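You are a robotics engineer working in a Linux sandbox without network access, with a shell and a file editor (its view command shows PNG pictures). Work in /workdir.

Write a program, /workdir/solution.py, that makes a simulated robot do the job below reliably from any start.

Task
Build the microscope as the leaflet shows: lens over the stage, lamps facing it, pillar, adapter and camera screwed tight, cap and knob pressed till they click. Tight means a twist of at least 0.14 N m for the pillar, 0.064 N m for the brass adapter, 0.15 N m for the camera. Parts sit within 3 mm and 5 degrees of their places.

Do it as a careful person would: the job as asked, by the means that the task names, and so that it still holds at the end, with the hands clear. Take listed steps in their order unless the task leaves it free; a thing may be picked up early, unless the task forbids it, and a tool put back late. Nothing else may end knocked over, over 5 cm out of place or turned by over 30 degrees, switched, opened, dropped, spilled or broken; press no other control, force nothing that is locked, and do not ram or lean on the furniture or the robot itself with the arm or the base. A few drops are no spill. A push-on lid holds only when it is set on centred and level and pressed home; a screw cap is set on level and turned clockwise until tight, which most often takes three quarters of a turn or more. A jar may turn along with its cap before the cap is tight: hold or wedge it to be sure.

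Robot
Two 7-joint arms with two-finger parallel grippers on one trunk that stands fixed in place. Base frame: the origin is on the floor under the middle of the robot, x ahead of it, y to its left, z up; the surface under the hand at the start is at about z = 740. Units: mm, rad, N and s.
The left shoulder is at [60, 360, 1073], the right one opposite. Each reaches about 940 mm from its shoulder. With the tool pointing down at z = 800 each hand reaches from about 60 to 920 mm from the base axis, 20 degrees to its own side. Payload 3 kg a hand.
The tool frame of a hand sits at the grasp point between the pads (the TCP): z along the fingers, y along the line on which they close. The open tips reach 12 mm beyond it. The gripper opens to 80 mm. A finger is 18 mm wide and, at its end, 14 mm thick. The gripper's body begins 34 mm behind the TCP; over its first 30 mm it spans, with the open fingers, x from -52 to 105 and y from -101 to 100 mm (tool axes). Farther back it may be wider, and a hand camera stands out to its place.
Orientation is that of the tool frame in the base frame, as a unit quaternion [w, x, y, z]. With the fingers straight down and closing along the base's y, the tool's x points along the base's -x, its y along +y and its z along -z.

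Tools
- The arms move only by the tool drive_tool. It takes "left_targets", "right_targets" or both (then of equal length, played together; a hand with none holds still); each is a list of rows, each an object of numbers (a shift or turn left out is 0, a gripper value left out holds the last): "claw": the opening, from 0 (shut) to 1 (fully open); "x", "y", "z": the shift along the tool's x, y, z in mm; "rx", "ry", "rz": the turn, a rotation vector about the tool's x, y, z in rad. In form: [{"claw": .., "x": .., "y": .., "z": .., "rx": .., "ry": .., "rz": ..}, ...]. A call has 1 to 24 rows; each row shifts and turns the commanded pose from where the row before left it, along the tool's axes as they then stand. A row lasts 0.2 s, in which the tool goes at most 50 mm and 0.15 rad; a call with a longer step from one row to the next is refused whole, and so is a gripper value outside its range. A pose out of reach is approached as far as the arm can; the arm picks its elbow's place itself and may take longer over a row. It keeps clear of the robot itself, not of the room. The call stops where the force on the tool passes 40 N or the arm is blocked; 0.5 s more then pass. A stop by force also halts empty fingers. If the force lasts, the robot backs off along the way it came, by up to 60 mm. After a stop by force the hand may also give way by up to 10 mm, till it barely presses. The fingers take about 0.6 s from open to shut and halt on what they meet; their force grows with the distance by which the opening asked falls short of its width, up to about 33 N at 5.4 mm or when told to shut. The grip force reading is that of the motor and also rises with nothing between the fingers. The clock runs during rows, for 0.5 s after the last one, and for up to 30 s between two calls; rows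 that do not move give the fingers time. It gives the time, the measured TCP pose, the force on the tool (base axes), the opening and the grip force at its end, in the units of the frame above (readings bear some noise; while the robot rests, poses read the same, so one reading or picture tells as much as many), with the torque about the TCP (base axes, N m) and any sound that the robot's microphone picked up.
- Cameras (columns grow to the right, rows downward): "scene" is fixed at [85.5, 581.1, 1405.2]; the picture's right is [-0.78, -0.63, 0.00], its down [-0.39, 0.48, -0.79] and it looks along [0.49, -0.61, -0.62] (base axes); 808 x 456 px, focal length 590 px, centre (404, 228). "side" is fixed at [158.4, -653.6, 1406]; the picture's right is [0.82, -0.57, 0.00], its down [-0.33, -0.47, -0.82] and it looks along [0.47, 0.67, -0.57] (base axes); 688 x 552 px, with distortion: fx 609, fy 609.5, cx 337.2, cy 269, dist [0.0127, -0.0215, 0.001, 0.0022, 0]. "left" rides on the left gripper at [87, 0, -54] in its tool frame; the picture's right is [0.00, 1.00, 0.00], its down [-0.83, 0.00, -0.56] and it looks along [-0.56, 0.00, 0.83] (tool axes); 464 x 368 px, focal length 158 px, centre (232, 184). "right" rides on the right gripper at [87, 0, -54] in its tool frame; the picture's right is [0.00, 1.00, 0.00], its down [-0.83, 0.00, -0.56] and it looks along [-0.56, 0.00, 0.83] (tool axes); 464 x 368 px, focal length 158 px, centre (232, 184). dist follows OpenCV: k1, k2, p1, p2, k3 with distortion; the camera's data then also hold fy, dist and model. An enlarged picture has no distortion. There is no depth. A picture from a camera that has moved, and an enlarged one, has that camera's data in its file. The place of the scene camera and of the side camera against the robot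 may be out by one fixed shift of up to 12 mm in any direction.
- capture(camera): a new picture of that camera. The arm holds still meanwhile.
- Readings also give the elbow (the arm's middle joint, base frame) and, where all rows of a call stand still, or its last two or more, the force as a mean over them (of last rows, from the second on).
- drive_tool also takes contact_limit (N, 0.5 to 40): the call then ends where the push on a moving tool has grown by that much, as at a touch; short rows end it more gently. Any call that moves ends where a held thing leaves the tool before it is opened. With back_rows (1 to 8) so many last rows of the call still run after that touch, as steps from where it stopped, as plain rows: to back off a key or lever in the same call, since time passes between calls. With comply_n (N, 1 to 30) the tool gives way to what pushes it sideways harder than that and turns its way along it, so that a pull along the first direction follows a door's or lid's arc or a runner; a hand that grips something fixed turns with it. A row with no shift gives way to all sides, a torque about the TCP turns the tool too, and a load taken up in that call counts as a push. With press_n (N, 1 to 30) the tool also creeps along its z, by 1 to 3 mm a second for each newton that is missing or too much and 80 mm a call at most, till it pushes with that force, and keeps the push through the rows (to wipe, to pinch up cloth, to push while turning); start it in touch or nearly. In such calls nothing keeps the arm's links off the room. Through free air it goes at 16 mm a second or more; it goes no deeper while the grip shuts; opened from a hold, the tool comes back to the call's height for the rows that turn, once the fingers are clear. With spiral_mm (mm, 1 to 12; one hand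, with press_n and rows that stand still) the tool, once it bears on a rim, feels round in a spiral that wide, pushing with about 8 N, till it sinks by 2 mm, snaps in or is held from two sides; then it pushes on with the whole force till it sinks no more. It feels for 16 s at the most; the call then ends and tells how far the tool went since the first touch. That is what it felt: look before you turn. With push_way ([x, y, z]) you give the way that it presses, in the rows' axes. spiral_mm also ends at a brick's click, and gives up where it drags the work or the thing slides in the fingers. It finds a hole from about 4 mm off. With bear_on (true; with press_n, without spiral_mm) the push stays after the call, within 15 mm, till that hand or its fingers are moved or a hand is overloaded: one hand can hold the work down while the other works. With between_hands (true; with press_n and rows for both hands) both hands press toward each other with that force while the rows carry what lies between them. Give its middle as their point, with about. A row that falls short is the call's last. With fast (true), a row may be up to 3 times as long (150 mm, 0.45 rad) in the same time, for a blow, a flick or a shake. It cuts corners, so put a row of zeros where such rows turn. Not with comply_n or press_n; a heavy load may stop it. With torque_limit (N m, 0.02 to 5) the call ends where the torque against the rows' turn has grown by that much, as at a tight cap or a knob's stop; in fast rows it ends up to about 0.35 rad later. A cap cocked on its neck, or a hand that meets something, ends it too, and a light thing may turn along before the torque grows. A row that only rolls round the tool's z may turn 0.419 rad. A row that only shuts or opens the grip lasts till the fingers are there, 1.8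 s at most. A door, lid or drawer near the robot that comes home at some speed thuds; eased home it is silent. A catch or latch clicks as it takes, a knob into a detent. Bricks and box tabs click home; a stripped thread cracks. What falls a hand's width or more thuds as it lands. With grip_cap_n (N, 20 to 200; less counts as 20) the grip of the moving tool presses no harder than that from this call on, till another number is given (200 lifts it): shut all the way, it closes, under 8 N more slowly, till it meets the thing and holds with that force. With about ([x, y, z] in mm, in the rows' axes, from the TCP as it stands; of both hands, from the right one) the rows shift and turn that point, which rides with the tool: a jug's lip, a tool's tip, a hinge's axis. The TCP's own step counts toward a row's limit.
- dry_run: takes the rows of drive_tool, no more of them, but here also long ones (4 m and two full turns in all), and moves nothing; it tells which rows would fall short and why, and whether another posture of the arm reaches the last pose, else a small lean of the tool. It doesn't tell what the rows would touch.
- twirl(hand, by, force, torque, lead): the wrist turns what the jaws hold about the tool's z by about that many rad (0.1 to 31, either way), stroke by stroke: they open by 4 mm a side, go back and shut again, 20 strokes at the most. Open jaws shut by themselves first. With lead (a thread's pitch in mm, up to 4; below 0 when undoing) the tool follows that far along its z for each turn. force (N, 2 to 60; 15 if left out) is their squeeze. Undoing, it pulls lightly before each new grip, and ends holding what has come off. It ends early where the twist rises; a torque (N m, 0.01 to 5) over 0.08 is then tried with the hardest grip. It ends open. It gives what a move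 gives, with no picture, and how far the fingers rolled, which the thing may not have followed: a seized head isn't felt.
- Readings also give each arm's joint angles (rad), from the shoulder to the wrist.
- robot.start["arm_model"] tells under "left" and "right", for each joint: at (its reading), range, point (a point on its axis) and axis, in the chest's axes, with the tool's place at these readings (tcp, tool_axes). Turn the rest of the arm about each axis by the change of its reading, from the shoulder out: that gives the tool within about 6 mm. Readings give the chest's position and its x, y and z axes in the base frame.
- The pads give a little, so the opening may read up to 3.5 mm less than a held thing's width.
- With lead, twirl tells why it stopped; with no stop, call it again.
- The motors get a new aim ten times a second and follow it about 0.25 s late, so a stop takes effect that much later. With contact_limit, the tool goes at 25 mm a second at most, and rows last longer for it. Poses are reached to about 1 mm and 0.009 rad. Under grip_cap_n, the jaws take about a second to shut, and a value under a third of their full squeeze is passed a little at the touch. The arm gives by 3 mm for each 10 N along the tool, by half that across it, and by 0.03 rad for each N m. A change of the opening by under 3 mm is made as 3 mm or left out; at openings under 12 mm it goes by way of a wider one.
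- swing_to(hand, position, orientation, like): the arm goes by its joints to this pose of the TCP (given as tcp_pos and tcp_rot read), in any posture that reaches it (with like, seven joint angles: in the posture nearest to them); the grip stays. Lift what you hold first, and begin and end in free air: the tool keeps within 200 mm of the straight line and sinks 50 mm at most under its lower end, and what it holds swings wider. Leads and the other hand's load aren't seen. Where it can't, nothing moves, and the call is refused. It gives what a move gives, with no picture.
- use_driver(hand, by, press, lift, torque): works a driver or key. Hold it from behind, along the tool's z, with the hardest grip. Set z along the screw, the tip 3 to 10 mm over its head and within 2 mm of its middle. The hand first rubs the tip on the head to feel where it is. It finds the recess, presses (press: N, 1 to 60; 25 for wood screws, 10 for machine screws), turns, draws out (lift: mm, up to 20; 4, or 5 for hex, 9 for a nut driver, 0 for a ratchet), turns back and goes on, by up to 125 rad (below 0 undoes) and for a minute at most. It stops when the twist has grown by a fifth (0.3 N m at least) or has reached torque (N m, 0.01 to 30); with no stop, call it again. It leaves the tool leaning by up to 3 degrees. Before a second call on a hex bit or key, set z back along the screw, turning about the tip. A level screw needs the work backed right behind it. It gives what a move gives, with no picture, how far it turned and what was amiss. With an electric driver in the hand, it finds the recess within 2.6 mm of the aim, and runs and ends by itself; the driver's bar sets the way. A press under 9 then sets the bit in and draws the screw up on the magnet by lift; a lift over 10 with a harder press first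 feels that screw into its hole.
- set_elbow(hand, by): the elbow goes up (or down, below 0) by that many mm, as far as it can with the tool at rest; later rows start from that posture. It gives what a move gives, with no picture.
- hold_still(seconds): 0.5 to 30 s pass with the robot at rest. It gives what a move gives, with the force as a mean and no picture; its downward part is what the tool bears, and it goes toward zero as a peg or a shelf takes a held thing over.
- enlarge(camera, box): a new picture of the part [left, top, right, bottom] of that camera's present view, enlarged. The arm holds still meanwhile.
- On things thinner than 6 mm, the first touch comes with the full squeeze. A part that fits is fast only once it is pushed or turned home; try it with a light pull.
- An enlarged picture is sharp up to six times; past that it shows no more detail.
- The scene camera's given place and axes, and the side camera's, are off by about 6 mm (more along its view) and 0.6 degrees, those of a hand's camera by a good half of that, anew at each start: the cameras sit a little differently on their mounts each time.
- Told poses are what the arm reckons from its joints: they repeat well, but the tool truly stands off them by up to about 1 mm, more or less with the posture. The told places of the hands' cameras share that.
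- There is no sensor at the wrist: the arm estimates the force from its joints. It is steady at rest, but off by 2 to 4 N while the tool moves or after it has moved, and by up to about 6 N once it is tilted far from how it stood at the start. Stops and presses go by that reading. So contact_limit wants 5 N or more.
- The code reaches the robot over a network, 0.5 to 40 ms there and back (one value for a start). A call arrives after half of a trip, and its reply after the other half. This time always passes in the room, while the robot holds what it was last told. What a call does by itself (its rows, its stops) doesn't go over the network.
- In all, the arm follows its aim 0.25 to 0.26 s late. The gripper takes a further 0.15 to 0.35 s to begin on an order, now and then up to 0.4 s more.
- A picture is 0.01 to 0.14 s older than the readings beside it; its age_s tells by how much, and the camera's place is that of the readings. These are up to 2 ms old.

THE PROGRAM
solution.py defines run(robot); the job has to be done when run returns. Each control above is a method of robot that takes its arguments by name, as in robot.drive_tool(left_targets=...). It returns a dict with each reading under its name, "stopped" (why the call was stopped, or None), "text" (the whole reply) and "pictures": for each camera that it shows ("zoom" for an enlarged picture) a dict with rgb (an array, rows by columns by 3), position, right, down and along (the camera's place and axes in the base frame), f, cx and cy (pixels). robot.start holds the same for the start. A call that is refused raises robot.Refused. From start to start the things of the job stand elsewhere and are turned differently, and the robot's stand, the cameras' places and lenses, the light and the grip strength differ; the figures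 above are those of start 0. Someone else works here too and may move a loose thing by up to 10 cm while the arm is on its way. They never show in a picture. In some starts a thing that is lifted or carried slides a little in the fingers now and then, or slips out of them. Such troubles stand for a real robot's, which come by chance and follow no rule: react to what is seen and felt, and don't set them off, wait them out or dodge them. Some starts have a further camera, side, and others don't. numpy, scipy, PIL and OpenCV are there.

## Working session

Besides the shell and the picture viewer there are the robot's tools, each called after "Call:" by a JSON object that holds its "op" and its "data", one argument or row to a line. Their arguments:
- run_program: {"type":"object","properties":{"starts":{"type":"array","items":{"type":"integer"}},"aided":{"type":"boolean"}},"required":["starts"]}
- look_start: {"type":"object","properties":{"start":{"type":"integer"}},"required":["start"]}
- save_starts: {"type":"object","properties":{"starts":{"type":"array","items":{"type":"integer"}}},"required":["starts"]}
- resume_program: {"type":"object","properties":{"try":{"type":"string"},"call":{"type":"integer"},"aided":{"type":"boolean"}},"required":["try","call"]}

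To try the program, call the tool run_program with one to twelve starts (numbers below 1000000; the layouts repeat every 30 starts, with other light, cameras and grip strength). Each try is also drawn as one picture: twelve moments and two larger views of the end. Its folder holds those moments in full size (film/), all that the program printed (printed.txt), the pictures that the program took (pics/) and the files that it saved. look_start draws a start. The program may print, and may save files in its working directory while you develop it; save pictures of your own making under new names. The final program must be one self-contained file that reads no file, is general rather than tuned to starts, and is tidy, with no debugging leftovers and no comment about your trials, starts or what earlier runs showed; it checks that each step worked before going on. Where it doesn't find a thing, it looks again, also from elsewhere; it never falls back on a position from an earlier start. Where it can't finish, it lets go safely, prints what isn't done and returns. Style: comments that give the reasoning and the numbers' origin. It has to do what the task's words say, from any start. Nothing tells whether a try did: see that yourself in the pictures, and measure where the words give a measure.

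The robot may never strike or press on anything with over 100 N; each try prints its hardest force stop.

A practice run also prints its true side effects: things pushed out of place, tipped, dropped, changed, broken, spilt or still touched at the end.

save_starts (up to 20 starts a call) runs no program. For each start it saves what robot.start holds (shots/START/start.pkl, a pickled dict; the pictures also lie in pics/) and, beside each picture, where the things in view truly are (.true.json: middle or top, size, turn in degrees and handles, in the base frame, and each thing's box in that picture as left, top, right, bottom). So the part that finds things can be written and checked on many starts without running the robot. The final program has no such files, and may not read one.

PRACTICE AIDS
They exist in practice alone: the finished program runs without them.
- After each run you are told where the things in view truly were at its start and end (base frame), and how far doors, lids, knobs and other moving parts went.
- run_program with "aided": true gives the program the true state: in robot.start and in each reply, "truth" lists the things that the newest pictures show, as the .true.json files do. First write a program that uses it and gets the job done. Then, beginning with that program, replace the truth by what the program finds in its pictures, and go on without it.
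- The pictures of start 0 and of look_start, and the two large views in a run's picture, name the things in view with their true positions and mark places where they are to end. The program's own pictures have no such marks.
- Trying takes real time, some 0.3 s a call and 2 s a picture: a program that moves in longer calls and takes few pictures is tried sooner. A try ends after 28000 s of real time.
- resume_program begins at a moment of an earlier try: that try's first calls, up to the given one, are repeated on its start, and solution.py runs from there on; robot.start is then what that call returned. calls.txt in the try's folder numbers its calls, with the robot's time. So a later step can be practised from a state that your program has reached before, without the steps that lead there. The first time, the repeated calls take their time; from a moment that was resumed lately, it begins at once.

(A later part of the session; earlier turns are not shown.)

```bash
cd /workdir; sed -n 520,1030p final.py
```

```text
    def inside(self, pixels, border=0):
        return ((pixels > border) & (pixels < self.size - 1 - border)).all(-1)

    def chances(self):
        """For every second pixel, the chance of each colour. The board and the mat serve as grey cards."""
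        logs = np.log(self.smooth[::2, ::2] + 3.5)
        hues = np.dstack([logs[..., 0] - logs[..., 1], logs[..., 2] - logs[..., 1], logs.max(2)])
        cards = [hues - np.float32(mean) for _, mean, _ in MATERIALS[:2]]
        cards = np.vstack([card[np.hypot(card[..., 0], card[..., 1]) < 0.15] for card in cards])
        if len(cards) > 0.05 * hues[..., 0].size:
            self.hand.cast = np.median(cards, axis=0)
        likelihoods = np.zeros((MIXED, *hues.shape[:2]), np.float32)
        for colour, mean, spread in MATERIALS:
            offs = (hues - np.float32(self.hand.cast + mean)) / np.float32(spread)
            likelihoods[colour] += np.exp(-0.5 * np.einsum("ijk,ijk->ij", offs, offs)) / np.prod(spread)
        chances = likelihoods / (likelihoods.sum(0) + 1.0)  # 1 stands for all the colours that are none of these
        chances[[BLACK, LIGHT]] += 0.15 * chances[[LIGHT, BLACK]]  # glare makes black light, and shade white dark
        return chances

    def _layer(self, thing):
        """The thing's distance and colour along the ray of every fourth pixel; kept while it stays in place."""
        if thing not in self.layers or not np.array_equal(self.layers[thing][0], thing.pose):
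            grid = np.dstack(np.meshgrid(*[np.arange(0, n, 4) for n in self.size]))
            back = inverse(thing.pose)
            rays = unit(np.dstack([(grid - self.centre) / self.f, np.ones(grid.shape[:2])]))
            rays, eye = rays @ (back @ self.pose)[:3, :3].T, apply(back, self.eye)
            near = np.linalg.norm(np.cross(rays, thing.model.middle - eye), axis=2) < thing.model.radius
            entries = thing.model.entries(eye + HOUSING * rays[near], 2000 * rays[near])
            distance, colour = np.full(near.shape, np.inf, np.float32), np.full(near.shape, MIXED)
            distance[near] = HOUSING + 2000 * entries.min(0)
            colour[near] = np.array([solid.colour for solid in thing.model.solids])[entries.argmin(0)]
            self.layers[thing] = thing.pose.copy(), distance, colour
        return self.layers[thing][1:]

    def gains(self, scenery):
        """For every second pixel: how much better each colour explains it than the scenery does (a log ratio),
        and how far the scenery is. Where an arm is in the way, that distance is 0."""
        def grown(mask, by):
            mask = cv2.resize(mask.astype(np.uint8), self.chances.shape[:0:-1], interpolation=cv2.INTER_NEAREST)
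            return cv2.dilate(mask, np.ones((by, by), np.uint8))

        arms = np.min([self._layer(thing)[0] for thing in self.arms], axis=0)
        distance, explained = np.full(arms.shape, np.inf, np.float32), 0.25
        if scenery:
            distances, colours = map(np.array, zip(*map(self._layer, scenery)))
            distance, colours = distances.min(0), np.take_along_axis(colours, distances.argmin(0)[None], 0)[0]
            rivals = [*self.chances, np.maximum(self.chances[LIGHT], 0.2)]
            explained = np.max([grown(colours == colour, 3) * rival for colour, rival in enumerate(rivals)], axis=0)
        distance = cv2.resize(distance, self.chances.shape[:0:-1], interpolation=cv2.INTER_NEAREST)
        distance[grown(arms < 140, 7) > 0] = 0  # the own fingers, blurred and only roughly modelled
        distance[grown(np.isfinite(arms) & (arms >= 140), 1) > 0] = 0
        return np.log((self.chances + 0.05) / (explained + 0.05)).astype(np.float32), distance

    def edges_near(self, thing, scenery, reach):
        """For the thing's edges in sight, the picture's edges within reach (mm) of them.

        Gives the points; for each the direction in which a shift shows, the gap in mm
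        along it, and how clear the edge is (0 to 1); and which points are outline.
        """
        step = max(1.5, thing.model.radius / 25)
        points, tangents, shows, outline = thing.model.edges(apply(inverse(thing.pose), self.eye), step)
        points, tangents = apply(thing.pose, points), tangents @ thing.pose[:3, :3].T
        pixels, depth = self.project(points)
        shows &= self.inside(pixels, 4)
        shows[shows] = ~hidden(points[shows], self.eye, [t for t in scenery + self.arms if t is not thing])
        points, pixels, scale = points[shows], pixels[shows], self.f / depth[shows]
        if not len(points):
            return points, points, scale, scale, outline[shows]
        along = unit(self.project(points + 0.1 * tangents[shows])[0] - pixels)
        across = along[:, ::-1] * [-1, 1]
        half = int(np.clip(math.ceil(reach * np.median(scale)), 2, 40))
        offsets = np.arange(-half - 2, half + 3)
        grid = (pixels[:, None, None] + np.arange(-2, 3)[:, None, None] * along[:, None, None]
                + offsets[:, None] * across[:, None, None]).astype(np.float32).reshape(len(points), -1, 2)
        profile = cv2.remap(self.smooth, grid, None, cv2.INTER_LINEAR, borderMode=cv2.BORDER_REPLICATE)
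        profile = profile.reshape(len(points), 5, -1, 3).mean(1)
        slope = np.linalg.norm(profile[:, 2:] - profile[:, :-2], axis=2) / 2
        before, here, after = slope[:, :-2], slope[:, 1:-1], slope[:, 2:]
        # Grain grows with the brightness, so an edge is judged against that.
        level = here / (1.2 + 0.02 * profile[:, 2:-2].mean(2))
        merit = (here >= before) * (here >= after) * np.sqrt(np.minimum(level, 6))
        merit *= np.exp(-(offsets[2:-2] / half) ** 2)
        pick = np.arange(len(points)), merit.argmax(1)
        a, b, c = before[pick], here[pick], after[pick]
        found = pick[1] - half + np.clip(0.5 * (a - c) / np.minimum(a - 2 * b + c, -1e-6), -0.5, 0.5)
        clarity = np.clip((level[pick] - 0.6) / 1.4, 0, 1) * (merit[pick] > 0)
        ways = np.column_stack([across, -(across * (pixels - self.centre)).sum(1) / self.f]) @ self.pose[:3, :3].T
        return points, ways, found / scale, clarity, outline[shows]


POSTURE_ERROR = 0.5   # by how much an arm's told pose differs from posture to posture
EDGE_ERROR = 0.14     # of a thing's place in one picture; its samples are not independent
FINE = (1.8, 1.2, 0.9, 0.7)  # how far edges are sought in the last rounds of a fit


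def likely_changes(spread):
    return np.diag(spread) if np.ndim(spread) == 1 else spread


def fit_edges(thing, views, scenery, spread=(3, 3, 3, 0.15, 0.15, 0.15), reaches=(2.5, *FINE), calibrate=False):
    """Move the thing till its edges meet those in the views (Gauss-Newton with robust weights).

    The spread (three shifts, three turns) tells how far it is likely to be off; as a matrix, its columns are the
    likely changes. Each view may be shifted by its arm's error. With calibrate, the mounts of the cameras are found
    as well. Gives the share of the edges that were met, and their number in a view.
    """
    hands = sorted({view.hand for view in views}, key=lambda hand: hand.side) if calibrate else []
    changes = likely_changes(spread)
    sigmas = np.r_[np.ones(6), [POSTURE_ERROR] * 3 * len(views), np.repeat((4, 0.01) * len(hands), 3)]
    state, first = np.zeros(len(sigmas)), thing.pose
    mounts = [hand.mount for hand in hands]
    for reach in reaches:
        rows, gaps, clarities = [], [], []
        for i, view in enumerate(views):
            shift, told = slice(6 + 3 * i, 9 + 3 * i), view.told
            view.told = shifted(told, state[shift])
            points, ways, gap, clarity, _ = view.edges_near(thing, scenery, reach)
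            row = np.zeros((len(points), len(state)))
            row[:, :6], row[:, shift] = np.hstack([ways, np.cross(points - thing.middle, ways)]) @ changes, -ways
            if calibrate:
                column = len(state) - 6 * (len(hands) - hands.index(view.hand))
                levers = np.cross(points - view.eye, ways)
                row[:, column:column + 6] = -np.hstack([ways @ view.pose[:3, :3], levers @ view.pose[:3, :3]])
            view.told = told
            rows.append(row)
            gaps.append(gap)
            clarities.append(clarity)
        weights = np.concatenate([clarity / max(len(clarity), 60) for clarity in clarities]) / EDGE_ERROR ** 2
        rows, gaps = np.vstack(rows), np.concatenate(gaps)
        step = np.zeros(len(state))
        for width in (1.0, 0.6, 0.45, 0.45):
            trust = weights / (1 + ((rows @ step - gaps) / (width * reach)) ** 2) ** 2
            step = np.linalg.solve(rows.T @ (rows * trust[:, None]) + np.diag(sigmas ** -2.0),
                                   rows.T @ (trust * gaps) - state / sigmas ** 2)
        state += step
        thing.pose = thing.model.changed(first, changes @ state[:6])
        for hand, mount, change in zip(hands, mounts, state[6 + 3 * len(views):].reshape(-1, 6)):
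            hand.mount = mount @ pose(change[:3], turn(change[3:]))
    met = np.concatenate(clarities) * np.exp(-((rows @ step - gaps) / (0.8 * reaches[-1])) ** 2)
    # A thing that has all but left the pictures proves nothing by the few edges that remain.
    return float(met.sum() / max(len(met), 15 + 30 * len(views))), len(met) / len(views)


class Evidence:
    """What a set of views says about where a thing may be, given the rest of the scenery."""

    def __init__(self, views, scenery):
        self.maps = {view: view.gains(scenery) for view in views}

    def _sample(self, view, points):
        """The points' pixels in the view's maps, whether they are in sight, and the ways to the eye."""
        pixels, depth = view.project(points)
        seen = view.inside(pixels, 1) & (depth > 1)
        column, row = np.moveaxis(np.where(seen[..., None], pixels / 2 + 0.5, 0).astype(int), -1, 0)
        rays = view.eye - points
        length = np.sqrt(np.einsum("...i,...i", rays, rays))
        return row, column, seen & (self.maps[view][1][row, column] > length - 12), rays / length[..., None]

    def at_points(self, points):
        """Each colour's mean gain over the views that see a point."""
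        total, count = np.zeros((MIXED, *points.shape[:-1]), np.float32), np.full(points.shape[:-1], 0.7, np.float32)
        for view, (gains, _) in self.maps.items():
            row, column, seen, _ = self._sample(view, points)
            total += gains[:, row, column] * seen
            count += seen
        return total / count

    def judge(self, model, near):
        """A function that gives poses near the given one their merit: the mean gain over the model's outline
        and over the views that show it, scaled so that a full match on a plain ground is about 1."""
        points, normals, areas, colours = model.samples
        shares = {view: self._sample(view, apply(near, points))[2].mean() for view in self.maps}
        views = {view: areas * ~model.hides(points + 0.5 * normals, apply(inverse(near), view.eye))
                 for view, share in shares.items() if share > 0.4 * max(shares.values())}
        # The mean outline is a quarter of the surface, and the greatest gain is 3.
        full = 0.75 * areas.sum() * (0.3 + len(views))

        def merit(poses):
            rotations, total = poses[:, :3, :3].transpose(0, 2, 1), np.zeros(len(poses))
            placed, facing = points @ rotations + poses[:, None, :3, 3], normals @ rotations
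            for view, open_areas in views.items():
                row, column, seen, rays = self._sample(view, placed)
                gains = self.maps[view][0][colours, row, column]
                shown = open_areas * seen * np.maximum(np.einsum("...i,...i", facing, rays), 0)
                total += (shown * np.minimum(gains, 1.6 * gains)).sum(1)  # a wrong colour tells more than a right one
            return total / full

        return merit

    def merit(self, model, at):
        return float(self.judge(model, at)(at[None])[0])


def climb(score, start, middle, spread, random, rounds=6, crowd=90):
    """The best pose near the start and its score (cross-entropy method). Spread: three shifts and three turns."""
    pivot = apply(start, middle)
    mean, spread, best = np.zeros(6), np.array(spread, float), (-math.inf, start)
    for _ in range(rounds):
        changes = mean + spread * np.vstack([np.zeros(6), random.normal(size=(crowd, 6))])
        poses = np.tile(np.eye(4), (len(changes), 1, 1))
        poses[:, :3, :3] = Rotation.from_rotvec(changes[:, 3:]).as_matrix() @ start[:3, :3]
        poses[:, :3, 3] = pivot + changes[:, :3] - poses[:, :3, :3] @ middle
        scores = score(poses)
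        elite = np.argsort(-scores)[:crowd // 8]
        mean, spread = changes[elite].mean(0), 0.3 * spread + 0.7 * changes[elite].std(0)
        best = max(best, (scores[elite[0]], poses[elite[0]]), key=lambda entry: entry[0])
    return best


def sweep(evidence, model, attitudes, box, floor, step, count):
    """Try the model in each attitude all over a box (low and high x, y), resting on the floor, a function
    of points. Gives the poses that do best, no two alike."""
    points, _, areas, colours = model.samples
    border = math.ceil(model.radius / step) + 1
    xs, ys = (np.arange(low - border * step, high + (border + 1) * step, step) for low, high in zip(*box))
    ground = np.dstack(np.meshgrid(xs, ys, indexing="ij"))
    ground = np.dstack([ground, floor(ground)])
    lifts = [np.append(a[:2] @ -model.middle, -(model.shell @ a[2]).min()) for a in attitudes]
    cells = [np.round((points @ a.T + lift) / step).astype(int) for a, lift in zip(attitudes, lifts)]
    levels = np.arange(max(cell[:, 2].max() for cell in cells) + 1) * step
    volume = evidence.at_points((ground + levels[:, None, None, None] * Z).astype(np.float32))
    nx, ny = len(xs) - 2 * border, len(ys) - 2 * border
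    scores = np.zeros((len(attitudes), nx, ny), np.float32)
    for layer, cell in zip(scores, cells):
        for (i, j, k), area, colour in zip(cell + [border, border, 0], areas.tolist(), colours):
            layer += area * volume[colour, k, i:i + nx, j:j + ny]
    found = []
    for _ in range(count):
        a, i, j = np.unravel_index(scores.argmax(), scores.shape)
        found.append(pose(ground[i + border, j + border] + lifts[a], attitudes[a]))
        alike = [model.twist(attitudes[a], other) < 0.6 for other in attitudes]
        around = np.s_[max(i - border, 0):i + border, max(j - border, 0):j + border]
        scores[(alike, *around)] = -np.inf
        scores[(slice(None), *around)] *= 0.94  # so that other places get their turn, too
    return found


# ----------------------------------------------------------------------------
# Arm kinematics, for many postures at once, from the robot's own arm model.
# ----------------------------------------------------------------------------

REST_POSTURE = np.array([0.15, 0.25, 0.1, 1.95, 0.0, 1.0, 0.0])  # elbow up, as the robot stands at the start
EASE = np.array([0.5, 0.3, 1.0, 0.1, 0.3, 0.3, 0.0])  # how much each joint is wanted near that posture
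JOINT_MARGIN = 0.1  # kept from the joints' ends, where the robot starts to fall short of its rows
STRETCHED = 0.65    # elbow angle under which the arm is nearly straight and stops following


class Arm:
    def __init__(self, model, chest, sign):
        self.sign = sign  # the arms are mirror images: 1 for the left, -1 for the right
        self.at, self.limits = np.array(model["at"]), np.array(model["range"])
        self.points = apply(chest, model["point"])
        self.axes = unit(model["axis"]) @ chest[:3, :3].T
        self.tool = chest @ pose(model["tcp"], Rotation.from_matrix(np.transpose(model["tool_axes"])).as_matrix())
        self.cross = np.array([np.cross(np.eye(3), axis) for axis in self.axes])
        self.low, self.high = self.limits[:, 0] + JOINT_MARGIN, self.limits[:, 1] - JOINT_MARGIN
        self.low[3] = STRETCHED

    def forward(self, q):
        """For rows of joint angles: the tool's poses, and each joint's point and axis."""
        rotation, shift = np.tile(np.eye(3), (len(q), 1, 1)), np.zeros((len(q), 3))
        points, axes = np.zeros((2, len(q), 7, 3))
        for i, k in enumerate(self.cross):
            points[:, i], axes[:, i] = rotation @ self.points[i] + shift, rotation @ self.axes[i]
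            a = (q[:, i] - self.at[i])[:, None, None]
            rotation = rotation @ (np.eye(3) + np.sin(a) * k + (1 - np.cos(a)) * (k @ k))
            shift = points[:, i] - rotation @ self.points[i]
        tools = np.tile(np.eye(4), (len(q), 1, 1))
        tools[:, :3, :3], tools[:, :3, 3] = rotation @ self.tool[:3, :3], rotation @ self.tool[:3, 3] + shift
        return tools, points, axes

    def _step(self, q, goals, pull):
        """One least-squares step toward the goals (in metres and rad), and the error before it."""
        tools, points, axes = self.forward(q)
        jacobian = np.concatenate([np.cross(axes, tools[:, None, :3, 3] - points) / 400, axes], 2)
        error = np.hstack([(goals[:, :3, 3] - tools[:, :3, 3]) / 400,
                           turn_vector(goals[:, :3, :3] @ tools[:, :3, :3].transpose(0, 2, 1))])
        wanted = error - np.einsum("nij,ni->nj", jacobian, pull)
        gram = jacobian.transpose(0, 2, 1) @ jacobian + 1e-3 * np.eye(6)
        step = pull + (jacobian @ np.linalg.solve(gram, wanted[..., None]))[..., 0]
        return step / np.maximum(1, np.abs(step).max(1, keepdims=True) / 0.5), np.linalg.norm(error, axis=1)

    def solve(self, goals):
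        """For each goal a list of postures that reach it, the most relaxed first."""
        if not len(goals):
            return []
        rolls = (0.0, 1.3, -1.3)  # of the forearm: tools that point sideways need it turned
        goals = np.repeat(np.asarray(goals), len(rolls), 0)
        q = np.tile(REST_POSTURE, (len(goals), 1))
        q[:, 4] = np.tile(rolls, len(goals) // len(rolls))
        tools, _, axes = self.forward(q)
        swung = np.cross(tools[:, :3, 0], goals[:, :3, 0]) + np.cross(tools[:, :3, 1], goals[:, :3, 1])
        kept = (tools[:, :3, :2] * goals[:, :3, :2]).sum((1, 2))
        q[:, 6] += np.arctan2((swung * axes[:, 6]).sum(1), kept)
        for i in range(26):
            pull = (REST_POSTURE - q) * EASE * (0.25 if i < 20 else 0)
            step, error = self._step(q, goals, pull)
            q += step
            q[:, :6] = np.clip(q[:, :6], self.low[:6], self.high[:6])
        q[:, 6] = (q[:, 6] - self.low[6]) % (2 * math.pi) + self.low[6]
        good = (error < 2e-3) & (q[:, 6] < self.high[6])
        out = []
        for rows, fits in zip(q.reshape(-1, len(rolls), 7), good.reshape(-1, len(rolls))):
            rows = sorted(rows[fits], key=self.strain)
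            out.append([r for i, r in enumerate(rows) if all(np.abs(r - o).max() > 0.2 for o in rows[:i])])
        return out

    def strain(self, q):
        """Grows with the distance from the rest posture and toward the joints' ends."""
        room = np.minimum(q - self.low, self.high - q)
        return float(0.1 * (EASE * (q - REST_POSTURE) ** 2).sum() + (np.maximum(0.35 - room, 0) / 0.35).sum()
                     + 2 * max(abs(q[4]) - 2.2, 0))  # swing_to may find no way to a forearm that is rolled right over

    def follow(self, q, goals):
        """The postures in which the robot passes the poses by rows (it moves its joints least), or None."""
        out = []
        for goal in goals:
            for _ in range(12):
                step, error = self._step(q[None], goal[None], np.zeros((1, 7)))
                if error[0] < 1e-3:
                    break
                q = np.clip(q + step[0], self.low - JOINT_MARGIN / 2, self.high + JOINT_MARGIN / 2)
            else:
                return None
            out.append(q)
        return np.array(out)

    def links(self, q):
        """Balls that cover the arm from the middle of the upper arm to the wrist: centres for each row, and radii.
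        The forearm holds the wrist from the robot's inner side, where it stands out by 130 mm."""
        _, points, axes = self.forward(q)
        shoulder, elbow, wrist, flange = points[:, 0], points[:, 3], points[:, 4], points[:, 6]
        centres = ([shoulder + s * (elbow - shoulder) for s in (0.5, 0.75)]
                   + [elbow + s * (wrist - elbow) for s in (0, 0.2, 0.4, 0.6, 0.8, 1)] + [flange]
                   + [elbow + s * (wrist - elbow) - out * self.sign * axes[:, 5]
                      for s, out in ((0.6, 50), (0.8, 70), (1, 78))])
        return np.stack(centres, 1), np.array([80, 80, 85, 80, 80, 80, 80, 85, 65, 50, 48, 62.0])


# ----------------------------------------------------------------------------
# Moving the arms. The robot keeps clear of itself only, so each move is checked
# here against all that is known to stand in the room.
# ----------------------------------------------------------------------------

FREE_AIR = 25.0  # room kept around a swinging hand, whose path is known only roughly
HORIZON = 60.0   # room beyond this is not told apart
ROW_SHIFT, ROW_TURN, ROWS = 40.0, 0.14, 24  # just under what drive_tool takes
PARKING = {"left": (400, 500, 1150), "right": (400, -500, 1150)}  # out of the other hand's way and view
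# The robot's platform with its mast and the two arms' bases.
TRUNK = Model([Box((-200, 190), (-520, 520), (0, 745), BLACK), Cylinder(90, 740, 1800, BLACK, frame=pose((-50, 0, 0)))]
              + [Cylinder(190, 740, 1000, LIGHT, frame=pose((60, y, 0))) for y in (360, -360)])


class Trouble(Exception):
    """Something went wrong that a new look and a new try may mend."""


class Refusal(Trouble):
    """The robot would not take a call, and nothing has moved."""


class Bump(Trouble):
    """The robot ended a move because the force on the tool passed its limit."""


class Rig:
    """The robot, its newest readings, and the things in the room."""

    def __init__(self, robot):
        self.robot, self.reading = robot, dict(robot.start)
        self.random = np.random.default_rng(0)
        self.clicks = 0
        self.things = [Thing("trunk", TRUNK, np.eye(4))]
        self.hands = left, right = Hand(self, "left"), Hand(self, "right")
        left.other, right.other = right, left

    def call(self, control, **arguments):
        try:
            reply = getattr(self.robot, control)(**arguments)
        except self.robot.Refused as reason:
            raise Refusal(f"{control} was refused: {reason}") from None
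        self.reading.update(reply)
        self.clicks += bool(re.search(r"heard:.*(snap|click)", reply["text"]))
        for hand in self.hands:
            if hand.held:
                hand.held.pose = hand.pose @ hand.hold
        return reply

    def rest(self, seconds=0.6):
        """The arms settle within about a second of a move's last row."""
        self.call("hold_still", seconds=seconds)

    def known(self, but=()):
        return [thing for thing in self.things if thing.pose is not None and not thing.astray and thing not in but]


def room_left(points, wanted, tools, things):
    """For each tool pose, the least gap between the things and points that ride with the tool."""
    tools = np.asarray(tools)
    middle = (points.min(0) + points.max(0)) / 2
    reach = np.linalg.norm(points - middle, axis=1).max() + HORIZON
    middles = tools[:, :3, :3] @ middle + tools[:, :3, 3]
    room = np.full(len(tools), HORIZON)
    for thing in things:
        near = (thing.distance(middles, 0) < reach) & (room > -10)
        if near.any():
            placed = points @ tools[near, :3, :3].transpose(0, 2, 1) + tools[near, None, :3, 3]
            room[near] = np.minimum(room[near], (thing.distance(placed, HORIZON) - wanted).min(1))
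    return room


class Hand:
    """One arm with its gripper, its camera, and what it holds."""

    def __init__(self, rig, side):
        self.rig, self.side, self.sign, self.other = rig, side, 1 if side == "left" else -1, None
        chest = pose(rig.reading["chest position"], np.transpose(rig.reading["chest axes"]))
        self.arm = Arm(rig.reading["arm_model"][side], chest, self.sign)
        self.aim = self.pose              # the commanded pose, from which rows start
        self.wide = rig.reading["pictures"][side]                # the camera's data, not enlarged
        self.lens = inverse(self.pose) @ camera_pose(self.wide)  # its told pose in the tool frame
        self.mount = np.eye(4)            # its true pose in the told one
        self.cast = np.array([0, 0, 5.1])  # its colour cast and exposure, as MATERIALS counts them
        self.held = self.hold = None      # the thing in the fingers, and its pose in the tool frame
        self.dock = None                  # where and how it was taken
        self.mishaps = []                 # tool poses at which taking or placing a thing has failed
        self.leaning = False              # the last move had the arm touch something

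    def read(self, name):
        return np.array(self.rig.reading[f"{self.side}_{name}"], float)

    @property
    def pose(self):
        return pose(self.read("tcp_pos"), Rotation.from_quat(np.roll(self.read("tcp_rot"), -1)).as_matrix())

    @property
    def posture(self):
        return self.read("joint angles")

    @property
    def width(self):
        return float(self.read("width"))

    # ---- Room

    def body(self, tool=None, posture=None, opening=None):
        """The hand and the arm as things, as they stand or as they would."""
        _, (points,), (axes,) = self.arm.forward((self.posture if posture is None else posture)[None])
        shoulder, elbow, wrist, flange = points[[0, 3, 4, 6]]
        links = [Cylinder(2 * radius, -0.7 * radius, np.linalg.norm(b - a) + 0.7 * radius, LIGHT,
                          frame=pose(a, shortest_turn(Z, b - a)))
                 for a, b, radius in ((shoulder, elbow, 80), (elbow, wrist, 80), (wrist, flange, 60),
                                      (wrist, wrist - 90 * self.sign * axes[5], 58))]
        shape = hand_shape(round(self.width if opening is None else opening))[0]
        return [Thing("hand", shape, self.pose if tool is None else tool), Thing("arm", Model(links), np.eye(4))]

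    def obstacles(self):
        return self.rig.known(but=[self.held]) + self.other.body()

    def room(self, tools, things, opening=None, load=None):
        """The room left at each pose for the hand, and for a load given as (model, pose in the tool frame)."""
        _, points, wanted = hand_shape(round(self.width if opening is None else opening))
        room = room_left(points, wanted, tools, things)
        if load:
            room = np.minimum(room, room_left(apply(load[1], load[0].shell), 0.0, tools, things))
        return room

    def arm_room(self, postures, things):
        centres, radii = self.arm.links(np.asarray(postures))
        return np.min([(thing.distance(centres, 150) - radii).min(1) for thing in things], axis=0)

    @property
    def load(self):
        return (self.held.model, self.hold) if self.held else None

    def way_out(self, tool, posture, way, things, opening=None, load=None):
        """The straight path from a pose into free air as (poses, postures), or None if it gets tighter on the way."""
        distances = np.r_[0:20:4, 20:330:12]
        path = np.array([shifted(tool, unit(way) * d) for d in distances])
        room = self.room(path, things, opening, load)
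        free = np.flatnonzero(room >= FREE_AIR + 3)
        if not len(free) or room[:free[0] + 1].min() < min(room[0] - 0.7, 1.5):
            return None
        path = path[:free[0] + 1]
        postures = self.arm.follow(posture, path)
        if postures is None:
            return None
        arm_room = self.arm_room(postures, things)
        return (path, postures) if arm_room.min() > min(arm_room[0] - 3, 0) else None

    # ---- Moves

    def _order(self, control, aim, **arguments):
        """Send a move and keep track of where the robot aims. Raises on the stops that nobody asked for."""
        start, leant = self.pose, self.leaning
        reply = self.rig.call(control, **arguments)
        stop, self.leaning = reply["stopped"] or "", "leant on" in reply["text"]
        self.aim = self.pose if stop or "press_n" in arguments else aim
        if self.held and ("left the tool" in stop or self.width < 0.5 * self.dock.grip.width):
            raise self.lose()
        if self.leaning and not leant:  # the way that it came is the only one known to be free
            self.mishaps.append(self.dock.at @ self.dock.grip.tool if self.held else self.pose)
            way = (start - self.pose)[:3, 3]
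            self.move(shifted(self.pose, unit(way) * min(np.linalg.norm(way), 30)), step=10)
            raise Trouble(f"the {self.side} arm touched something")
        if "passed its limit" in stop or "blocked" in stop:
            raise Bump(f"the {self.side} hand ran into something")
        gap, twist = pose_gap(self.pose, self.aim)
        if gap > 20 or "out of reach" in reply["text"] and (gap > 4 or twist > 0.05):
```

```bash
cd /workdir; sed -n 1030,1560p final.py
```

```text
        if gap > 20 or "out of reach" in reply["text"] and (gap > 4 or twist > 0.05):
            self.aim = self.pose
            raise Trouble(f"the {self.side} hand fell {gap:.0f} mm short of its aim")
        return stop

    def lose(self):
        part, self.held = self.held, None
        part.astray = True
        return Trouble(f"the {part.name} slipped out of the {self.side} hand")

    def drive(self, rows, aim, **options):
        return self._order("drive_tool", aim, **{f"{self.side}_targets": rows}, **options)

    def follow(self, path, **options):
        """Pass through poses that lie a row apart. Gives the reason if a limit ended the move."""
        for first in range(0, len(path), ROWS):
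            poses = [self.aim, *path[first:first + ROWS]]
            steps = [inverse(a) @ b for a, b in zip(poses, poses[1:])]
            numbers = [np.r_[step[:3, 3], turn_vector(step[:3, :3])].round(5).tolist() for step in steps]
            rows = [dict(zip(("x", "y", "z", "rx", "ry", "rz"), row)) for row in numbers]
            stop = self.drive(rows, poses[-1], **options)
            if stop:
                return stop
        return ""

    def move(self, goal, step=ROW_SHIFT, linger=0, **options):
        """Go straight to a pose, and stay there for some rows."""
        start = self.aim
        shift, spin = goal[:3, 3] - start[:3, 3], turn_vector(start[:3, :3].T @ goal[:3, :3])
        count = max(1, math.ceil(np.linalg.norm(shift) / step), math.ceil(np.linalg.norm(spin) / ROW_TURN))

        def between(share):
            return pose(start[:3, 3] + share * shift, start[:3, :3] @ turn(share * spin))

        stop = self.follow([between(min(1, (i + 1) / count)) for i in range(count + linger)], **options)
        if "row's line" in stop:  # after a touch the robot aims at the nearest point of its way
            self.aim = between((self.aim[:3, 3] - start[:3, 3]) @ shift / max(shift @ shift, 1e-6))
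        return stop

    def grip(self, *openings):
        """Pass through openings. A knock of the fingers only halts them, and they would go on with the next move."""
        rows = [{"claw": float(np.clip(opening / FULL_OPENING, 0, 1))} for opening in openings]
        for _ in range(2):
            with contextlib.suppress(Bump):
                return self.drive(rows, self.aim)
            rows = rows[-1:]
        self.drive([{"claw": min(1.0, (self.width + 8) / FULL_OPENING)}], self.aim)
        raise Trouble(f"the {self.side} hand's fingers are blocked")

    def shut_on(self, width):
        """Shut in the least steps that the gripper makes, so that the first finger to touch doesn't knock the part."""
        self.grip(*[width + step for step in (6, 3, 0, -3) if width + step < self.width - 2], 0)

    def release(self, opening):
        """What is left of the arm's spring kicks the part, so it is kept caged between the pads for a moment."""
        width, self.held = self.width, None
        self.grip(width - 3, width, width + 3)
        self.rig.rest()
        self.grip(max(opening, width + 6))

    def swing(self, tool, posture):
        quaternion = np.roll(Rotation.from_matrix(tool[:3, :3]).as_quat(), 1)
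        self._order("swing_to", tool, hand=self.side, position=tool[:3, 3].tolist(), orientation=quaternion.tolist(),
                    like=posture.tolist())

    def back_off(self, first=Z):
        """Leave a tight place in a straight line, the given way if that is clear."""
        things, back = self.obstacles(), -self.aim[:3, 2]
        for way in (first, Z, back, Z + back, Z - X, -X, Z + Y, Z - Y, Y, -Y):
            found = np.linalg.norm(way) > 0.1 and self.way_out(self.aim, self.posture, way, things, load=self.load)
            if found:
                if len(found[0]) > 1:
                    self.move(found[0][-1], step=25)
                return
        self.move(shifted(self.aim, unit(first) * 60), step=10, contact_limit=10)

    def _leg(self, a, b, things, slack):
        """The way between two postures with all joints in step, as (poses, postures, room); None if it isn't clear."""
        postures = np.linspace(a, b, 3 + int(np.abs(b - a).max() / 0.05))
        tools = self.arm.forward(postures)[0]
        if self.arm_room(postures, things).min() < slack[1]:
            return None
        room = self.room(tools, things, load=self.load)
        return (tools, postures, room) if room.min() >= slack[0] else None

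    def _route(self, goal):
        """Clear legs to a posture, by A* over raised copies of both ends and random postures near them."""
        things, ends = self.obstacles(), np.array([self.posture, goal])
        tools = self.arm.forward(ends)[0]
        slack = (min(FREE_AIR - 5, self.room(tools, things, load=self.load).min() - 2),
                 min(10, self.arm_room(ends, things).min() - 5))
        stops = list(ends) + [self.parked()[1]]
        for tool, posture in zip(tools, ends):
            for way in (Z, Z - X):
                raised = self.arm.follow(posture, [shifted(tool, way * d) for d in (50, 110, 190)])
                stops += [] if raised is None else list(raised)
        for extra in (0, 40):
            blend = self.rig.random.uniform(size=(extra, 1))
            noise = self.rig.random.normal(size=(extra, 7)) * 0.35 - 0.25 * np.eye(7)[1]
            stops += list(np.clip(blend * ends[0] + (1 - blend) * ends[1] + noise, self.arm.low, self.arm.high))
            queue, reached = [(0.0, 0.0, 0, 0)], {}
            while queue and 1 not in reached:
                _, cost, stop, before = heapq.heappop(queue)
                leg = stop not in reached and (stop == 0 or self._leg(stops[before], stops[stop], things, slack))
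                if leg:
                    reached[stop] = reached[before] + [leg] if stop else []
                    for i, posture in enumerate(stops):
                        so_far = cost + np.linalg.norm(posture - stops[stop]) + 0.2
                        heapq.heappush(queue, (so_far + np.linalg.norm(goal - posture), so_far, i, stop))
            if 1 in reached:
                return reached[1]
        raise Trouble(f"no clear way for the {self.side} arm")

    def travel(self, tool, posture):
        """Go through free air to a pose, in swings so short that a straight path would be clear as well."""
        self.back_off()
        swings = []
        for tools, postures, room in self._route(posture):
            places, first = tools[:, :3, 3], 0
            while first < len(places) - 1:
                last = len(places) - 1
                while last > first + 1:
                    chord = np.linspace(places[first], places[last], last - first + 1)
                    bulge = np.linalg.norm(places[first:last + 1] - chord, axis=1)
                    if (bulge < 0.7 * room[first:last + 1]).all():
                        break
                    last -= 1
                swings.append((tools[first + 1:last + 1], postures[last]))
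                first = last
        swings[-1][0][-1] = tool  # the arm model is good to a millimetre only
        for tools, goal in swings:
            try:
                self.swing(tools[-1], goal)
            except Refusal:
                for waypoint in tools:
                    self.move(waypoint)

    @functools.lru_cache(maxsize=None)
    def parked(self):
        tool = pose(PARKING[self.side], tool_axes(0))
        return tool, self.arm.solve([tool])[0][0]

    def park(self):
        if pose_gap(self.pose, self.parked()[0])[0] > 20:
            self.travel(*self.parked())


# ----------------------------------------------------------------------------
# Looking. Only the hand cameras are used: they get close, and what is measured
# with a hand's own camera shares that arm's errors, which then cancel.
# ----------------------------------------------------------------------------

LOOK_DISTANCES = (165, 210, 270, 340, 420)
SHARPEST_ZOOM = 6


def snap(hand, points, border):
    """A picture from where the hand stands, enlarged to the points and a border (mm) around them."""
    wide = hand.wide
    local = apply(inverse(hand.pose @ hand.lens @ hand.mount), points)
    depth = np.maximum(local[:, 2:], 20.0)
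    pixels, pad = wide["f"] * local[:, :2] / depth + [wide["cx"], wide["cy"]], wide["f"] * border / depth
    size = np.array(wide["rgb"].shape[1::-1], float)
    low, high = np.clip((pixels - pad).min(0), 0, size), np.clip((pixels + pad).max(0), 0, size)
    span = size * max(((high - low) / size).max(), 1 / SHARPEST_ZOOM)
    corner = np.clip((low + high - span) / 2, 0, size - span)
    reply = hand.rig.call("enlarge", camera=hand.side, box=[round(v) for v in np.r_[corner, corner + span]])
    return View(reply["pictures"]["zoom"], hand)


def aimed(hand, target, yaw, tilt, distance):
    """The tool pose from which the camera looks straight at the target."""
    axes = tool_axes(yaw, tilt)
    return pose(target - axes @ apply(hand.lens, Z * distance), axes)


def take_stand(hand, tools, costs, subject=None):
    """Go to the cheapest of the poses that is in free air and in reach, counting what it hides of the subject.
    Gives whether there was one."""
    things = hand.obstacles()
    order = np.argsort(costs)
    best = (math.inf, None, None)
    for batch in np.array_split(order, math.ceil(len(order) / 12)):
        if costs[batch[0]] > best[0]:
            break
        batch = batch[hand.room(tools[batch], things, load=hand.load) >= FREE_AIR + 3]
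        for i, postures in zip(batch, hand.arm.solve(tools[batch])):
            for posture in postures[:1]:
                cost = costs[i] + hand.arm.strain(posture) + 0.15 * np.abs(posture - hand.posture).max()
                if subject:
                    cost += 4 * hidden_share(subject, apply(tools[i], EYE), things)
                if cost < best[0] and hand.arm_room([posture], things)[0] > 15:
                    best = (cost, tools[i], posture)
    if best[1] is None:
        return False
    hand.travel(*best[1:])
    hand.rig.rest()
    return True


def hidden_share(subject, eye, things):
    points, normals, areas, _ = subject.model.samples
    points, normals = apply(subject.pose, points), normals @ subject.pose[:3, :3].T
    weights = areas * np.maximum((normals * unit(eye - points)).sum(1), 0)
    return weights @ hidden(points, eye, [thing for thing in things if thing is not subject]) / weights.sum()


def look_from(hand, target, yaw, tilt, distance):
    """Stand for a look at a point, as near as can be to the given direction and distance."""
    options = np.array(list(itertools.product((0, -0.2, 0.2, -0.4, 0.4, -0.7, 0.7), (0, -0.15, 0.15, -0.3),
                                              (0, 30, 60, 100, 150))))
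    tools = np.array([aimed(hand, target, *(option + [yaw, tilt, distance])) for option in options])
    return take_stand(hand, tools, np.abs(options) @ [4, 8, 0.015])


def close_up(hand, thing, earlier=(), border=18.0):
    """A near picture of a thing, from another side than the earlier views."""
    middle = thing.middle
    options = np.array(list(itertools.product(np.arange(-180, 180, 15) * DEG, (0, 0.3, -0.25), LOOK_DISTANCES)))
    options = options[options[:, 2] > 1.9 * thing.model.radius]
    tools = np.array([aimed(hand, middle, *option) for option in options])
    costs = options[:, 2] / 120 + 0.8 * np.abs(options[:, 1] - 0.1)
    for view in earlier:
        costs += 2.5 * np.maximum(np.cos(options[:, 0] - heading(middle - view.pose[:3, 3])), 0)
    if not take_stand(hand, tools, costs, thing):
        raise Trouble(f"the {hand.side} hand has no place to look at the {thing.name} from")
    return snap(hand, apply(thing.pose, thing.model.shell), border)


# ----------------------------------------------------------------------------
# Finding things on the bench
# ----------------------------------------------------------------------------

TABLE_HEIGHT = 740.0  # roughly, from the task; the foot's measured pose takes over once it is found
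PART_AREA = ((-185, -390), (285, 400))  # where parts can lie, in the foot's frame
LEAFLET_AREA = ((180, -170), (360, 170))
SURE = 0.5  # share of its edges that a thing meets when it is truly there: right fits meet 0.6 to 1, wrong places 0.3
FAINT = 0.2  # merit under which a part counts as not seen
KIT = [("camera", CAMERA), ("cap", CAP), ("adapter", ADAPTER), ("focus arm", FOCUS_ARM), ("pillar", PILLAR),
       ("disc", DISC), ("lens", LENS), ("sleeve", SLEEVE), ("lamp", LAMP), ("lamp", LAMP), ("knob", KNOB)]


@functools.lru_cache(maxsize=None)
def resting_attitudes(model):
    """On each of its six sides or leaning, as over the board's edge; every 20 degrees."""
    found, leaning = [], [X - 2 * Z, 2 * X - Z] if model.round or len(model.alike) > 1 else []
    for down, yaw in itertools.product([-Z, Z, X, -X, Y, -Y] + leaning, range(0, 360, 20)):
        attitude = turn(Z * yaw * DEG) @ shortest_turn(down, -Z)
        if all(model.twist(attitude, other) > 0.15 for other in found):
            found.append(attitude)
    return found


def square(middle, reach):
    return middle[:2] + reach * np.array([[-1, -1], [1, 1]])


class Bench:
    """The foot with all that is fixed around it, the leaflet, and the parts."""

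    def __init__(self, rig):
        self.rig = rig
        self.foot, self.board, self.table = Thing("foot", FOOT), Thing("board", WORK_BOARD), Thing("table", TABLE)
        self.leaflet = Thing("leaflet", LEAFLET, margin=2.0)
        self.parts = [Thing(name, model) for name, model in KIT]
        self.focus_arm = next(part for part in self.parts if part.model is FOCUS_ARM)
        self.fixed = [self.foot, self.board, self.table, self.leaflet]  # and the parts, once they are built in
        self.unseen = Thing("unseen room", None)
        rig.things += self.fixed + self.parts + [self.unseen]

    def scenery(self, but=()):
        return [thing for thing in self.rig.known(but) if thing in self.fixed + self.parts]

    def loose(self, but=()):
        return self.scenery(but=[*self.fixed, *but])

    def refit(self, thing, views, shoves=(7, 15)):
        """Measure a thing that is in place anew, as each posture sees it a little off. Only the foot can have been
        shoved, by about those distances, and it takes along all that is built on it."""
        before = thing.pose
        spread = {FOOT: (2, 2, 0.6, 5e-4, 5e-4, 0.007), PILLAR: (1, 1, 0.6, 0.002, 0.002, 1e-4)}.get(
            thing.model, (2, 2, 0.8, 0.002, 0.002, 0.03))
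        share, _ = fit_edges(thing, views, self.scenery(), spread, (3, 2, *FINE))
        if thing is not self.foot:
            if share < 0.8 * SURE or not thing.model.alike_poses(thing.pose, before, 4):
                thing.pose = before
            return
        if share < SURE + 0.1:
            guesses = [thing.pose] + [before @ pose(way * reach, turn(Z * yaw * (0.05 + reach / 250)))
                                      for reach in shoves for way in circle(max(8, reach // 2)) for yaw in (0, -1, 1)]
            if self.best_fit(thing, guesses, views, (*spread[:5], 0.03)) < SURE:
                thing.pose = before
        for part in self.built():
            part.pose = thing.pose @ inverse(before) @ part.pose

    def built(self):
        return [part for part in self.parts if part in self.fixed]

    def behind_foot(self, point):
        """Whether a point lies between the pillar's place and the leaflet, where the hand won't fit later."""
        x, y, _ = apply(inverse(self.board.pose), point)
        return x > PILLAR_X + 10 and abs(y) < 140

    def area(self, box):
        """A box in the board's frame as one in the base frame."""
        corners = apply(self.board.pose, [(x, y, 0) for x, _ in box for _, y in box])
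        return np.array([corners.min(0), corners.max(0)])[:, :2]

    def floor(self, points):
        """The height of the table, the board, the pedestal or the foot under each point. Nothing rests on the
        leaflet, whose pictures of the parts would be taken for them, so there the floor is far down."""
        points = points[..., :2] @ np.eye(2, 3) + self.board.pose[2, 3] * Z
        local = apply(inverse(self.board.pose), points)
        height = np.full(local.shape[:-1], TABLE_TOP)
        for solid, top in zip(WORK_BOARD.solids[:2] + FOOT.solids[:1], (BOARD_TOP, BOARD_TOP + 8, 0)):
            local[..., 2] = top - 1
            height[solid.distance(apply(solid.back, local)) < 0] = top
        local = apply(inverse(self.leaflet.pose), points)
        height[(local[..., 0] > -3) & (np.abs(local[..., 1]) < LEAFLET.high[1] + 10)] = -TABLE_HEIGHT
        return height + self.board.pose[2, 3]

    def find_level(self, model, views, box, height, yaws, step):
        """Where a large thing may stand level at a known height, the best pose first."""
        evidence = Evidence(views, [])
        guesses = sweep(evidence, model, [turn(Z * yaw) for yaw in yaws], box,
                        lambda points: np.full(points.shape[:-1], height), step, 6)
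        found = [climb(evidence.judge(model, guess), guess, model.middle, (step, step, 0, 0, 0, 0.05), self.rig.random)
                 for guess in guesses]
        return [at for _, at in sorted(found, key=lambda entry: -entry[0])]

    def find_leaflet(self, views):
        """The leaflet only matters as an obstacle."""
        height, yaws = self.board.pose[2, 3] + TABLE_TOP - 1, np.arange(-24, 25, 3) * DEG
        guesses = self.find_level(LEAFLET_ON_MAT, views, self.area(LEAFLET_AREA), height, yaws, 8)
        if self.best_fit(self.leaflet, guesses, views, (10, 10, 0.3, 0.0005, 0.0005, 0.04), scale=2.2) < SURE:
            raise Trouble("the leaflet was not found")

    def best_fit(self, thing, guesses, views, spread, scale=1.0, merit=lambda at: 0.0):
        """Fit the thing by its edges from each guess and keep the best; gives the share of its edges that met.
        As edges hold on to whatever lies nearest, the best fits are shaken and fitted again."""
        model, others = thing.model, self.scenery(but=[thing])
        for reaches, keep, shakes in (((5, 3, 1.8), 5, 3), ((4, 2.5, 1.5), 2, 5), ((4, 2.5, 1.5), 3, 0), (FINE, 1, 0)):
            fits = []
            for thing.pose in guesses:
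                fits.append((*fit_edges(thing, views, others, spread, scale * np.array(reaches)), thing.pose))
            usual = np.median([count for _, count, _ in fits]) + 1
            # An edge that is met speaks for a pose as much as one that is missed speaks against it.
            fits.sort(key=lambda fit: (0.5 - fit[0]) * fit[1] / usual - merit(fit[2]))
            best = []
            for _, _, at in fits:
                if len(best) < keep and not any(model.alike_poses(at, other) for other in best):
                    best.append(at)
            guesses = best + [model.changed(at, 0.8 * likely_changes(spread) @ self.rig.random.normal(size=6))
                              for at in best * shakes]
        thing.pose = guesses[0]
        return fits[0][0]

    def candidates(self, part, views, box, count):
        """Where the part may lie within a box, by its colours: (merit, pose), the best first."""
        model, evidence, found = part.model, Evidence(views, self.scenery(but=[part])), []

        def merit(poses):
            points = model.samples[0][::2] @ poses[:, :3, :3].transpose(0, 2, 1) + poses[:, None, :3, 3]
            gap = (points[..., 2] - self.floor(points)).min(1)
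            return judge(poses) - 0.015 * np.maximum(gap - 2, 0) - 0.03 * np.maximum(-gap - 1, 0)

        step, swivel = float(np.clip(model.radius / 7, 4, 8)), min(0.25, 9 / model.radius)
        for guess in sweep(evidence, model, resting_attitudes(model), box, self.floor, step, count):
            judge = evidence.judge(model, guess)
            found.append(climb(merit, guess, model.middle, [4] * 3 + [swivel] * 3, self.rig.random))
        return sorted(found, key=lambda entry: -entry[0])

    def assign(self, parts, views, box):
        """Find the parts in views from afar. A small part's shape fits into a larger one's outline, so whichever
        explains the most goes first, and those that wanted the same place look again."""
        def best(part):
            others, fits = self.scenery(but=[part]), []
            evidence, guesses = Evidence(views, others), [at for _, at in self.candidates(part, views, box, 8)]
            if part.model is PILLAR:  # standing, it mirrors the board and has no colour to be found by
                guesses.append(self.board.pose @ pose(PILLAR_PEG))
            for part.pose in guesses + part.likely:
                showing = [view for view in views if view.inside(view.project(part.middle)[0])] or views[:1]
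                share, _ = fit_edges(part, showing, others, (4, 4, 3, 0.15, 0.15, 0.15), (5, 3, 2, 1.5))
                clash = any(overlap(part, other) > 5 for other in [self.leaflet] + self.loose(but=[part]))
                fits.append((evidence.merit(part.model, part.pose) + share - 0.5 - clash, part.pose))
            part.pose = None
            return max(fits, key=lambda fit: fit[0])

        for part in parts:
            part.pose = None
        waiting = {part: best(part) for part in parts}
        while waiting:
            part = max(waiting, key=lambda p: waiting[p][0] * p.model.radius)
            merit, at = waiting.pop(part)
            if merit > FAINT:
                part.pose, part.margin, part.astray = at, 3.0, False
                for other, (_, wanted) in waiting.items():
                    if part.distance(apply(wanted, other.model.shell), 5).min() < 2:
                        waiting[other] = best(other)

    def pinpoint(self, part, views):
        """Find the part within 25 mm of where it is believed to be. Gives the share of its edges that met.

        Colours hardly tell which way up a stubby part is, so every attitude that they allow is tried."""
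        model, evidence = part.model, Evidence(views, self.scenery(but=[part]))
        found = self.candidates(part, views, square(part.middle, 25), 6)
        guesses = [model.changed(at, np.r_[0, 0, 0, flip * at[:3, 0]])
                   for at in [part.pose] + [at for _, at in found[:3]] for flip in (0, math.pi)]
        top, middle = found[0][0], apply(found[0][1], model.middle)
        tumbled = [pose(middle - a @ model.middle, a) for a in resting_attitudes(model)]
        guesses += [at for at in part.likely if pose_gap(at, part.pose)[0] < 60]
        guesses += [at for at in tumbled if evidence.merit(model, at) > top - (0.5 if at[2, 2] > 0.99 else 0.3)]
        return self.best_fit(part, guesses, views, np.repeat([4, min(0.25, 7 / model.radius)], 3),
                             merit=lambda at: 0.5 * evidence.merit(model, at) + 0.04 * at[2, 2])


# ----------------------------------------------------------------------------
# Where to look
# ----------------------------------------------------------------------------

WORKSPACE = ((400, -250), (800, 300))  # where a foot could stand for both arms to work on it
# Room that may hold something before it has been looked at: parts as high as the pillar, and the leaflet behind them.
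UNSEEN_TABLE = Model([Box((250, 700), (-1000, 1000), (600, 935), MAT),
                      Box((700, 1200), (-1000, 1000), (600, 1015), MAT)])
UNSEEN_BENCH = Model([Box((-200, 215), (-1000, 1000), (-100, 165), MAT),
                      Box((0, 100), (-330, 330), (0, 300), MAT, frame=pose((185, 0, TABLE_TOP), turn(Y * 27 * DEG)))])


def explore(bench, attempt):
    """Find the foot, the cameras' mounts, the leaflet and the parts. Each attempt looks from elsewhere."""
    rig, foot = bench.rig, bench.foot
    for thing in bench.fixed:
        thing.pose = None
    bench.unseen.model, bench.unseen.pose = UNSEEN_TABLE, np.eye(4)
    views = []
    for hand in rig.hands:
        hand.other.park()
        look_from(hand, np.array([580, hand.sign * (60 + 90 * (attempt % 3)), TABLE_HEIGHT]), -0.5 * hand.sign, 0, 520)
        views.append(View(rig.call("capture", camera=hand.side)["pictures"][hand.side], hand))
    at = bench.find_level(FOOT_ON_BOARD, views, WORKSPACE, TABLE_HEIGHT, np.arange(-30, 31, 6) * DEG, 14)[0]
    foot.pose = bench.board.pose = bench.table.pose = bench.unseen.pose = at
    bench.unseen.model = UNSEEN_BENCH

    # The foot seen from all round is the gauge for the cameras, which sit up to 8 mm off their told places.
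    gauge, views = [], []
    for hand in rig.hands[::-1]:
        hand.other.park()
        for yaw, tilt, distance in ((40, 0, 340), (0, 25, 400), (0, -30, 320), (-45, 10, 340), (-95, 0, 340)):
            if not look_from(hand, foot.middle, hand.sign * (yaw + 7 * attempt) * DEG, tilt * DEG, distance):
                continue
            gauge.append(snap(hand, apply(at, FOOT.shell), 25))
            if tilt > 20:  # this one also sees the leaflet
                corners = [(x, y, z) for x, z in ((200, TABLE_TOP), (380, 240)) for y in (-310, 310)]
                views.append(snap(hand, apply(at, corners), 0))
        views += scan(bench, hand)
    share, _ = fit_edges(foot, gauge, [], (10, 10, 10, 0.01, 0.01, 0.1), (20, 14, 10, 7, 5, 3, 2, 1.5, 1.2, 1), True)
    if share < SURE:
        raise Trouble("the foot was not found")
    bench.board.pose = bench.table.pose = foot.pose
    bench.find_leaflet(views)
    bench.assign(bench.parts, views, bench.area(PART_AREA))
    bench.unseen.pose = None


def scan(bench, hand):
    """Views of the hand's half of the bench: four cells, each from two sides."""
    middles = (-70, 90), (-70, 270), (145, 270), (145, 90)
    cells = [apply(bench.board.pose, (x, hand.sign * y, -10)) for x, y in middles]
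    return look_over(hand, [(cell, -45) for cell in cells] + [(cell, 25) for cell in cells[::-1]], 105)


def look_over(hand, sights, reach):
    """Steep views of squares of the bench, given as (middle, yaw). The yaw is varied a little, so that no two
    searches see the same."""
    return [snap(hand, middle + reach * np.array([X + Y, X - Y, Y - X, -X - Y]), 0) for middle, yaw in sights
            if look_from(hand, middle, hand.sign * (yaw + hand.rig.random.uniform(-8, 8)) * DEG, -8 * DEG, 340)]


def nearer_hands(rig, point):
    return sorted(rig.hands, key=lambda hand: -hand.sign * point[1])


def search_bench(bench, but=None):
    """Look for all the loose parts, all over the bench."""
    views = []
    for hand in bench.rig.hands:
        hand.other.park()
        views += scan(bench, hand)
    bench.assign([part for part in bench.parts if part not in [*bench.fixed, but]], views, bench.area(PART_AREA))


def search_around(bench, part):
    """Look for a part within 150 mm of where it was last."""
    middle, hand = np.append(part.middle[:2], bench.floor(part.middle)), nearer_hands(bench.rig, part.middle)[0]
    hand.other.park()
    if views := look_over(hand, [(middle, yaw) for yaw in (-70, 0, 60)], 150):
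        bench.assign([part], views, square(middle, 150))


def close_ups(hand, thing, border=18.0, also=None):
    """Near pictures from two sides. Pictures of a second thing from the same places share their errors."""
    hand.other.park()
    views, others = [], []
    for _ in range(2):
        views.append(close_up(hand, thing, views, border))
        if also:
            others.append(snap(hand, apply(also.pose, also.model.shell), 15))
    return (views, others) if also else views


def locate(bench, part):
    """Measure a part's pose from near by. Where it isn't, search for it, farther each time."""
    def measure():
        return bench.pinpoint(part, close_ups(nearer_hands(bench.rig, part.middle)[0], part)) > SURE

    for searches in range(4):
        if part.pose is not None and not part.astray:
            believed, middle = part.pose, part.middle
            # Found far from where the pictures were aimed, it is partly outside them and is measured again.
            if measure() and (np.linalg.norm(part.middle - middle) < 15 or measure()):
                part.margin = 1.0
                for other in bench.loose(but=[part]):  # what was seen from afar in the same place was a mistake
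                    other.astray = overlap(part, other) > 5
                return
            part.pose, part.astray = believed, True
        if searches == 0 and part.pose is not None:
            search_around(bench, part)
        elif searches < 3:
            search_bench(bench)
    raise Trouble(f"the {part.name} was not found")
```

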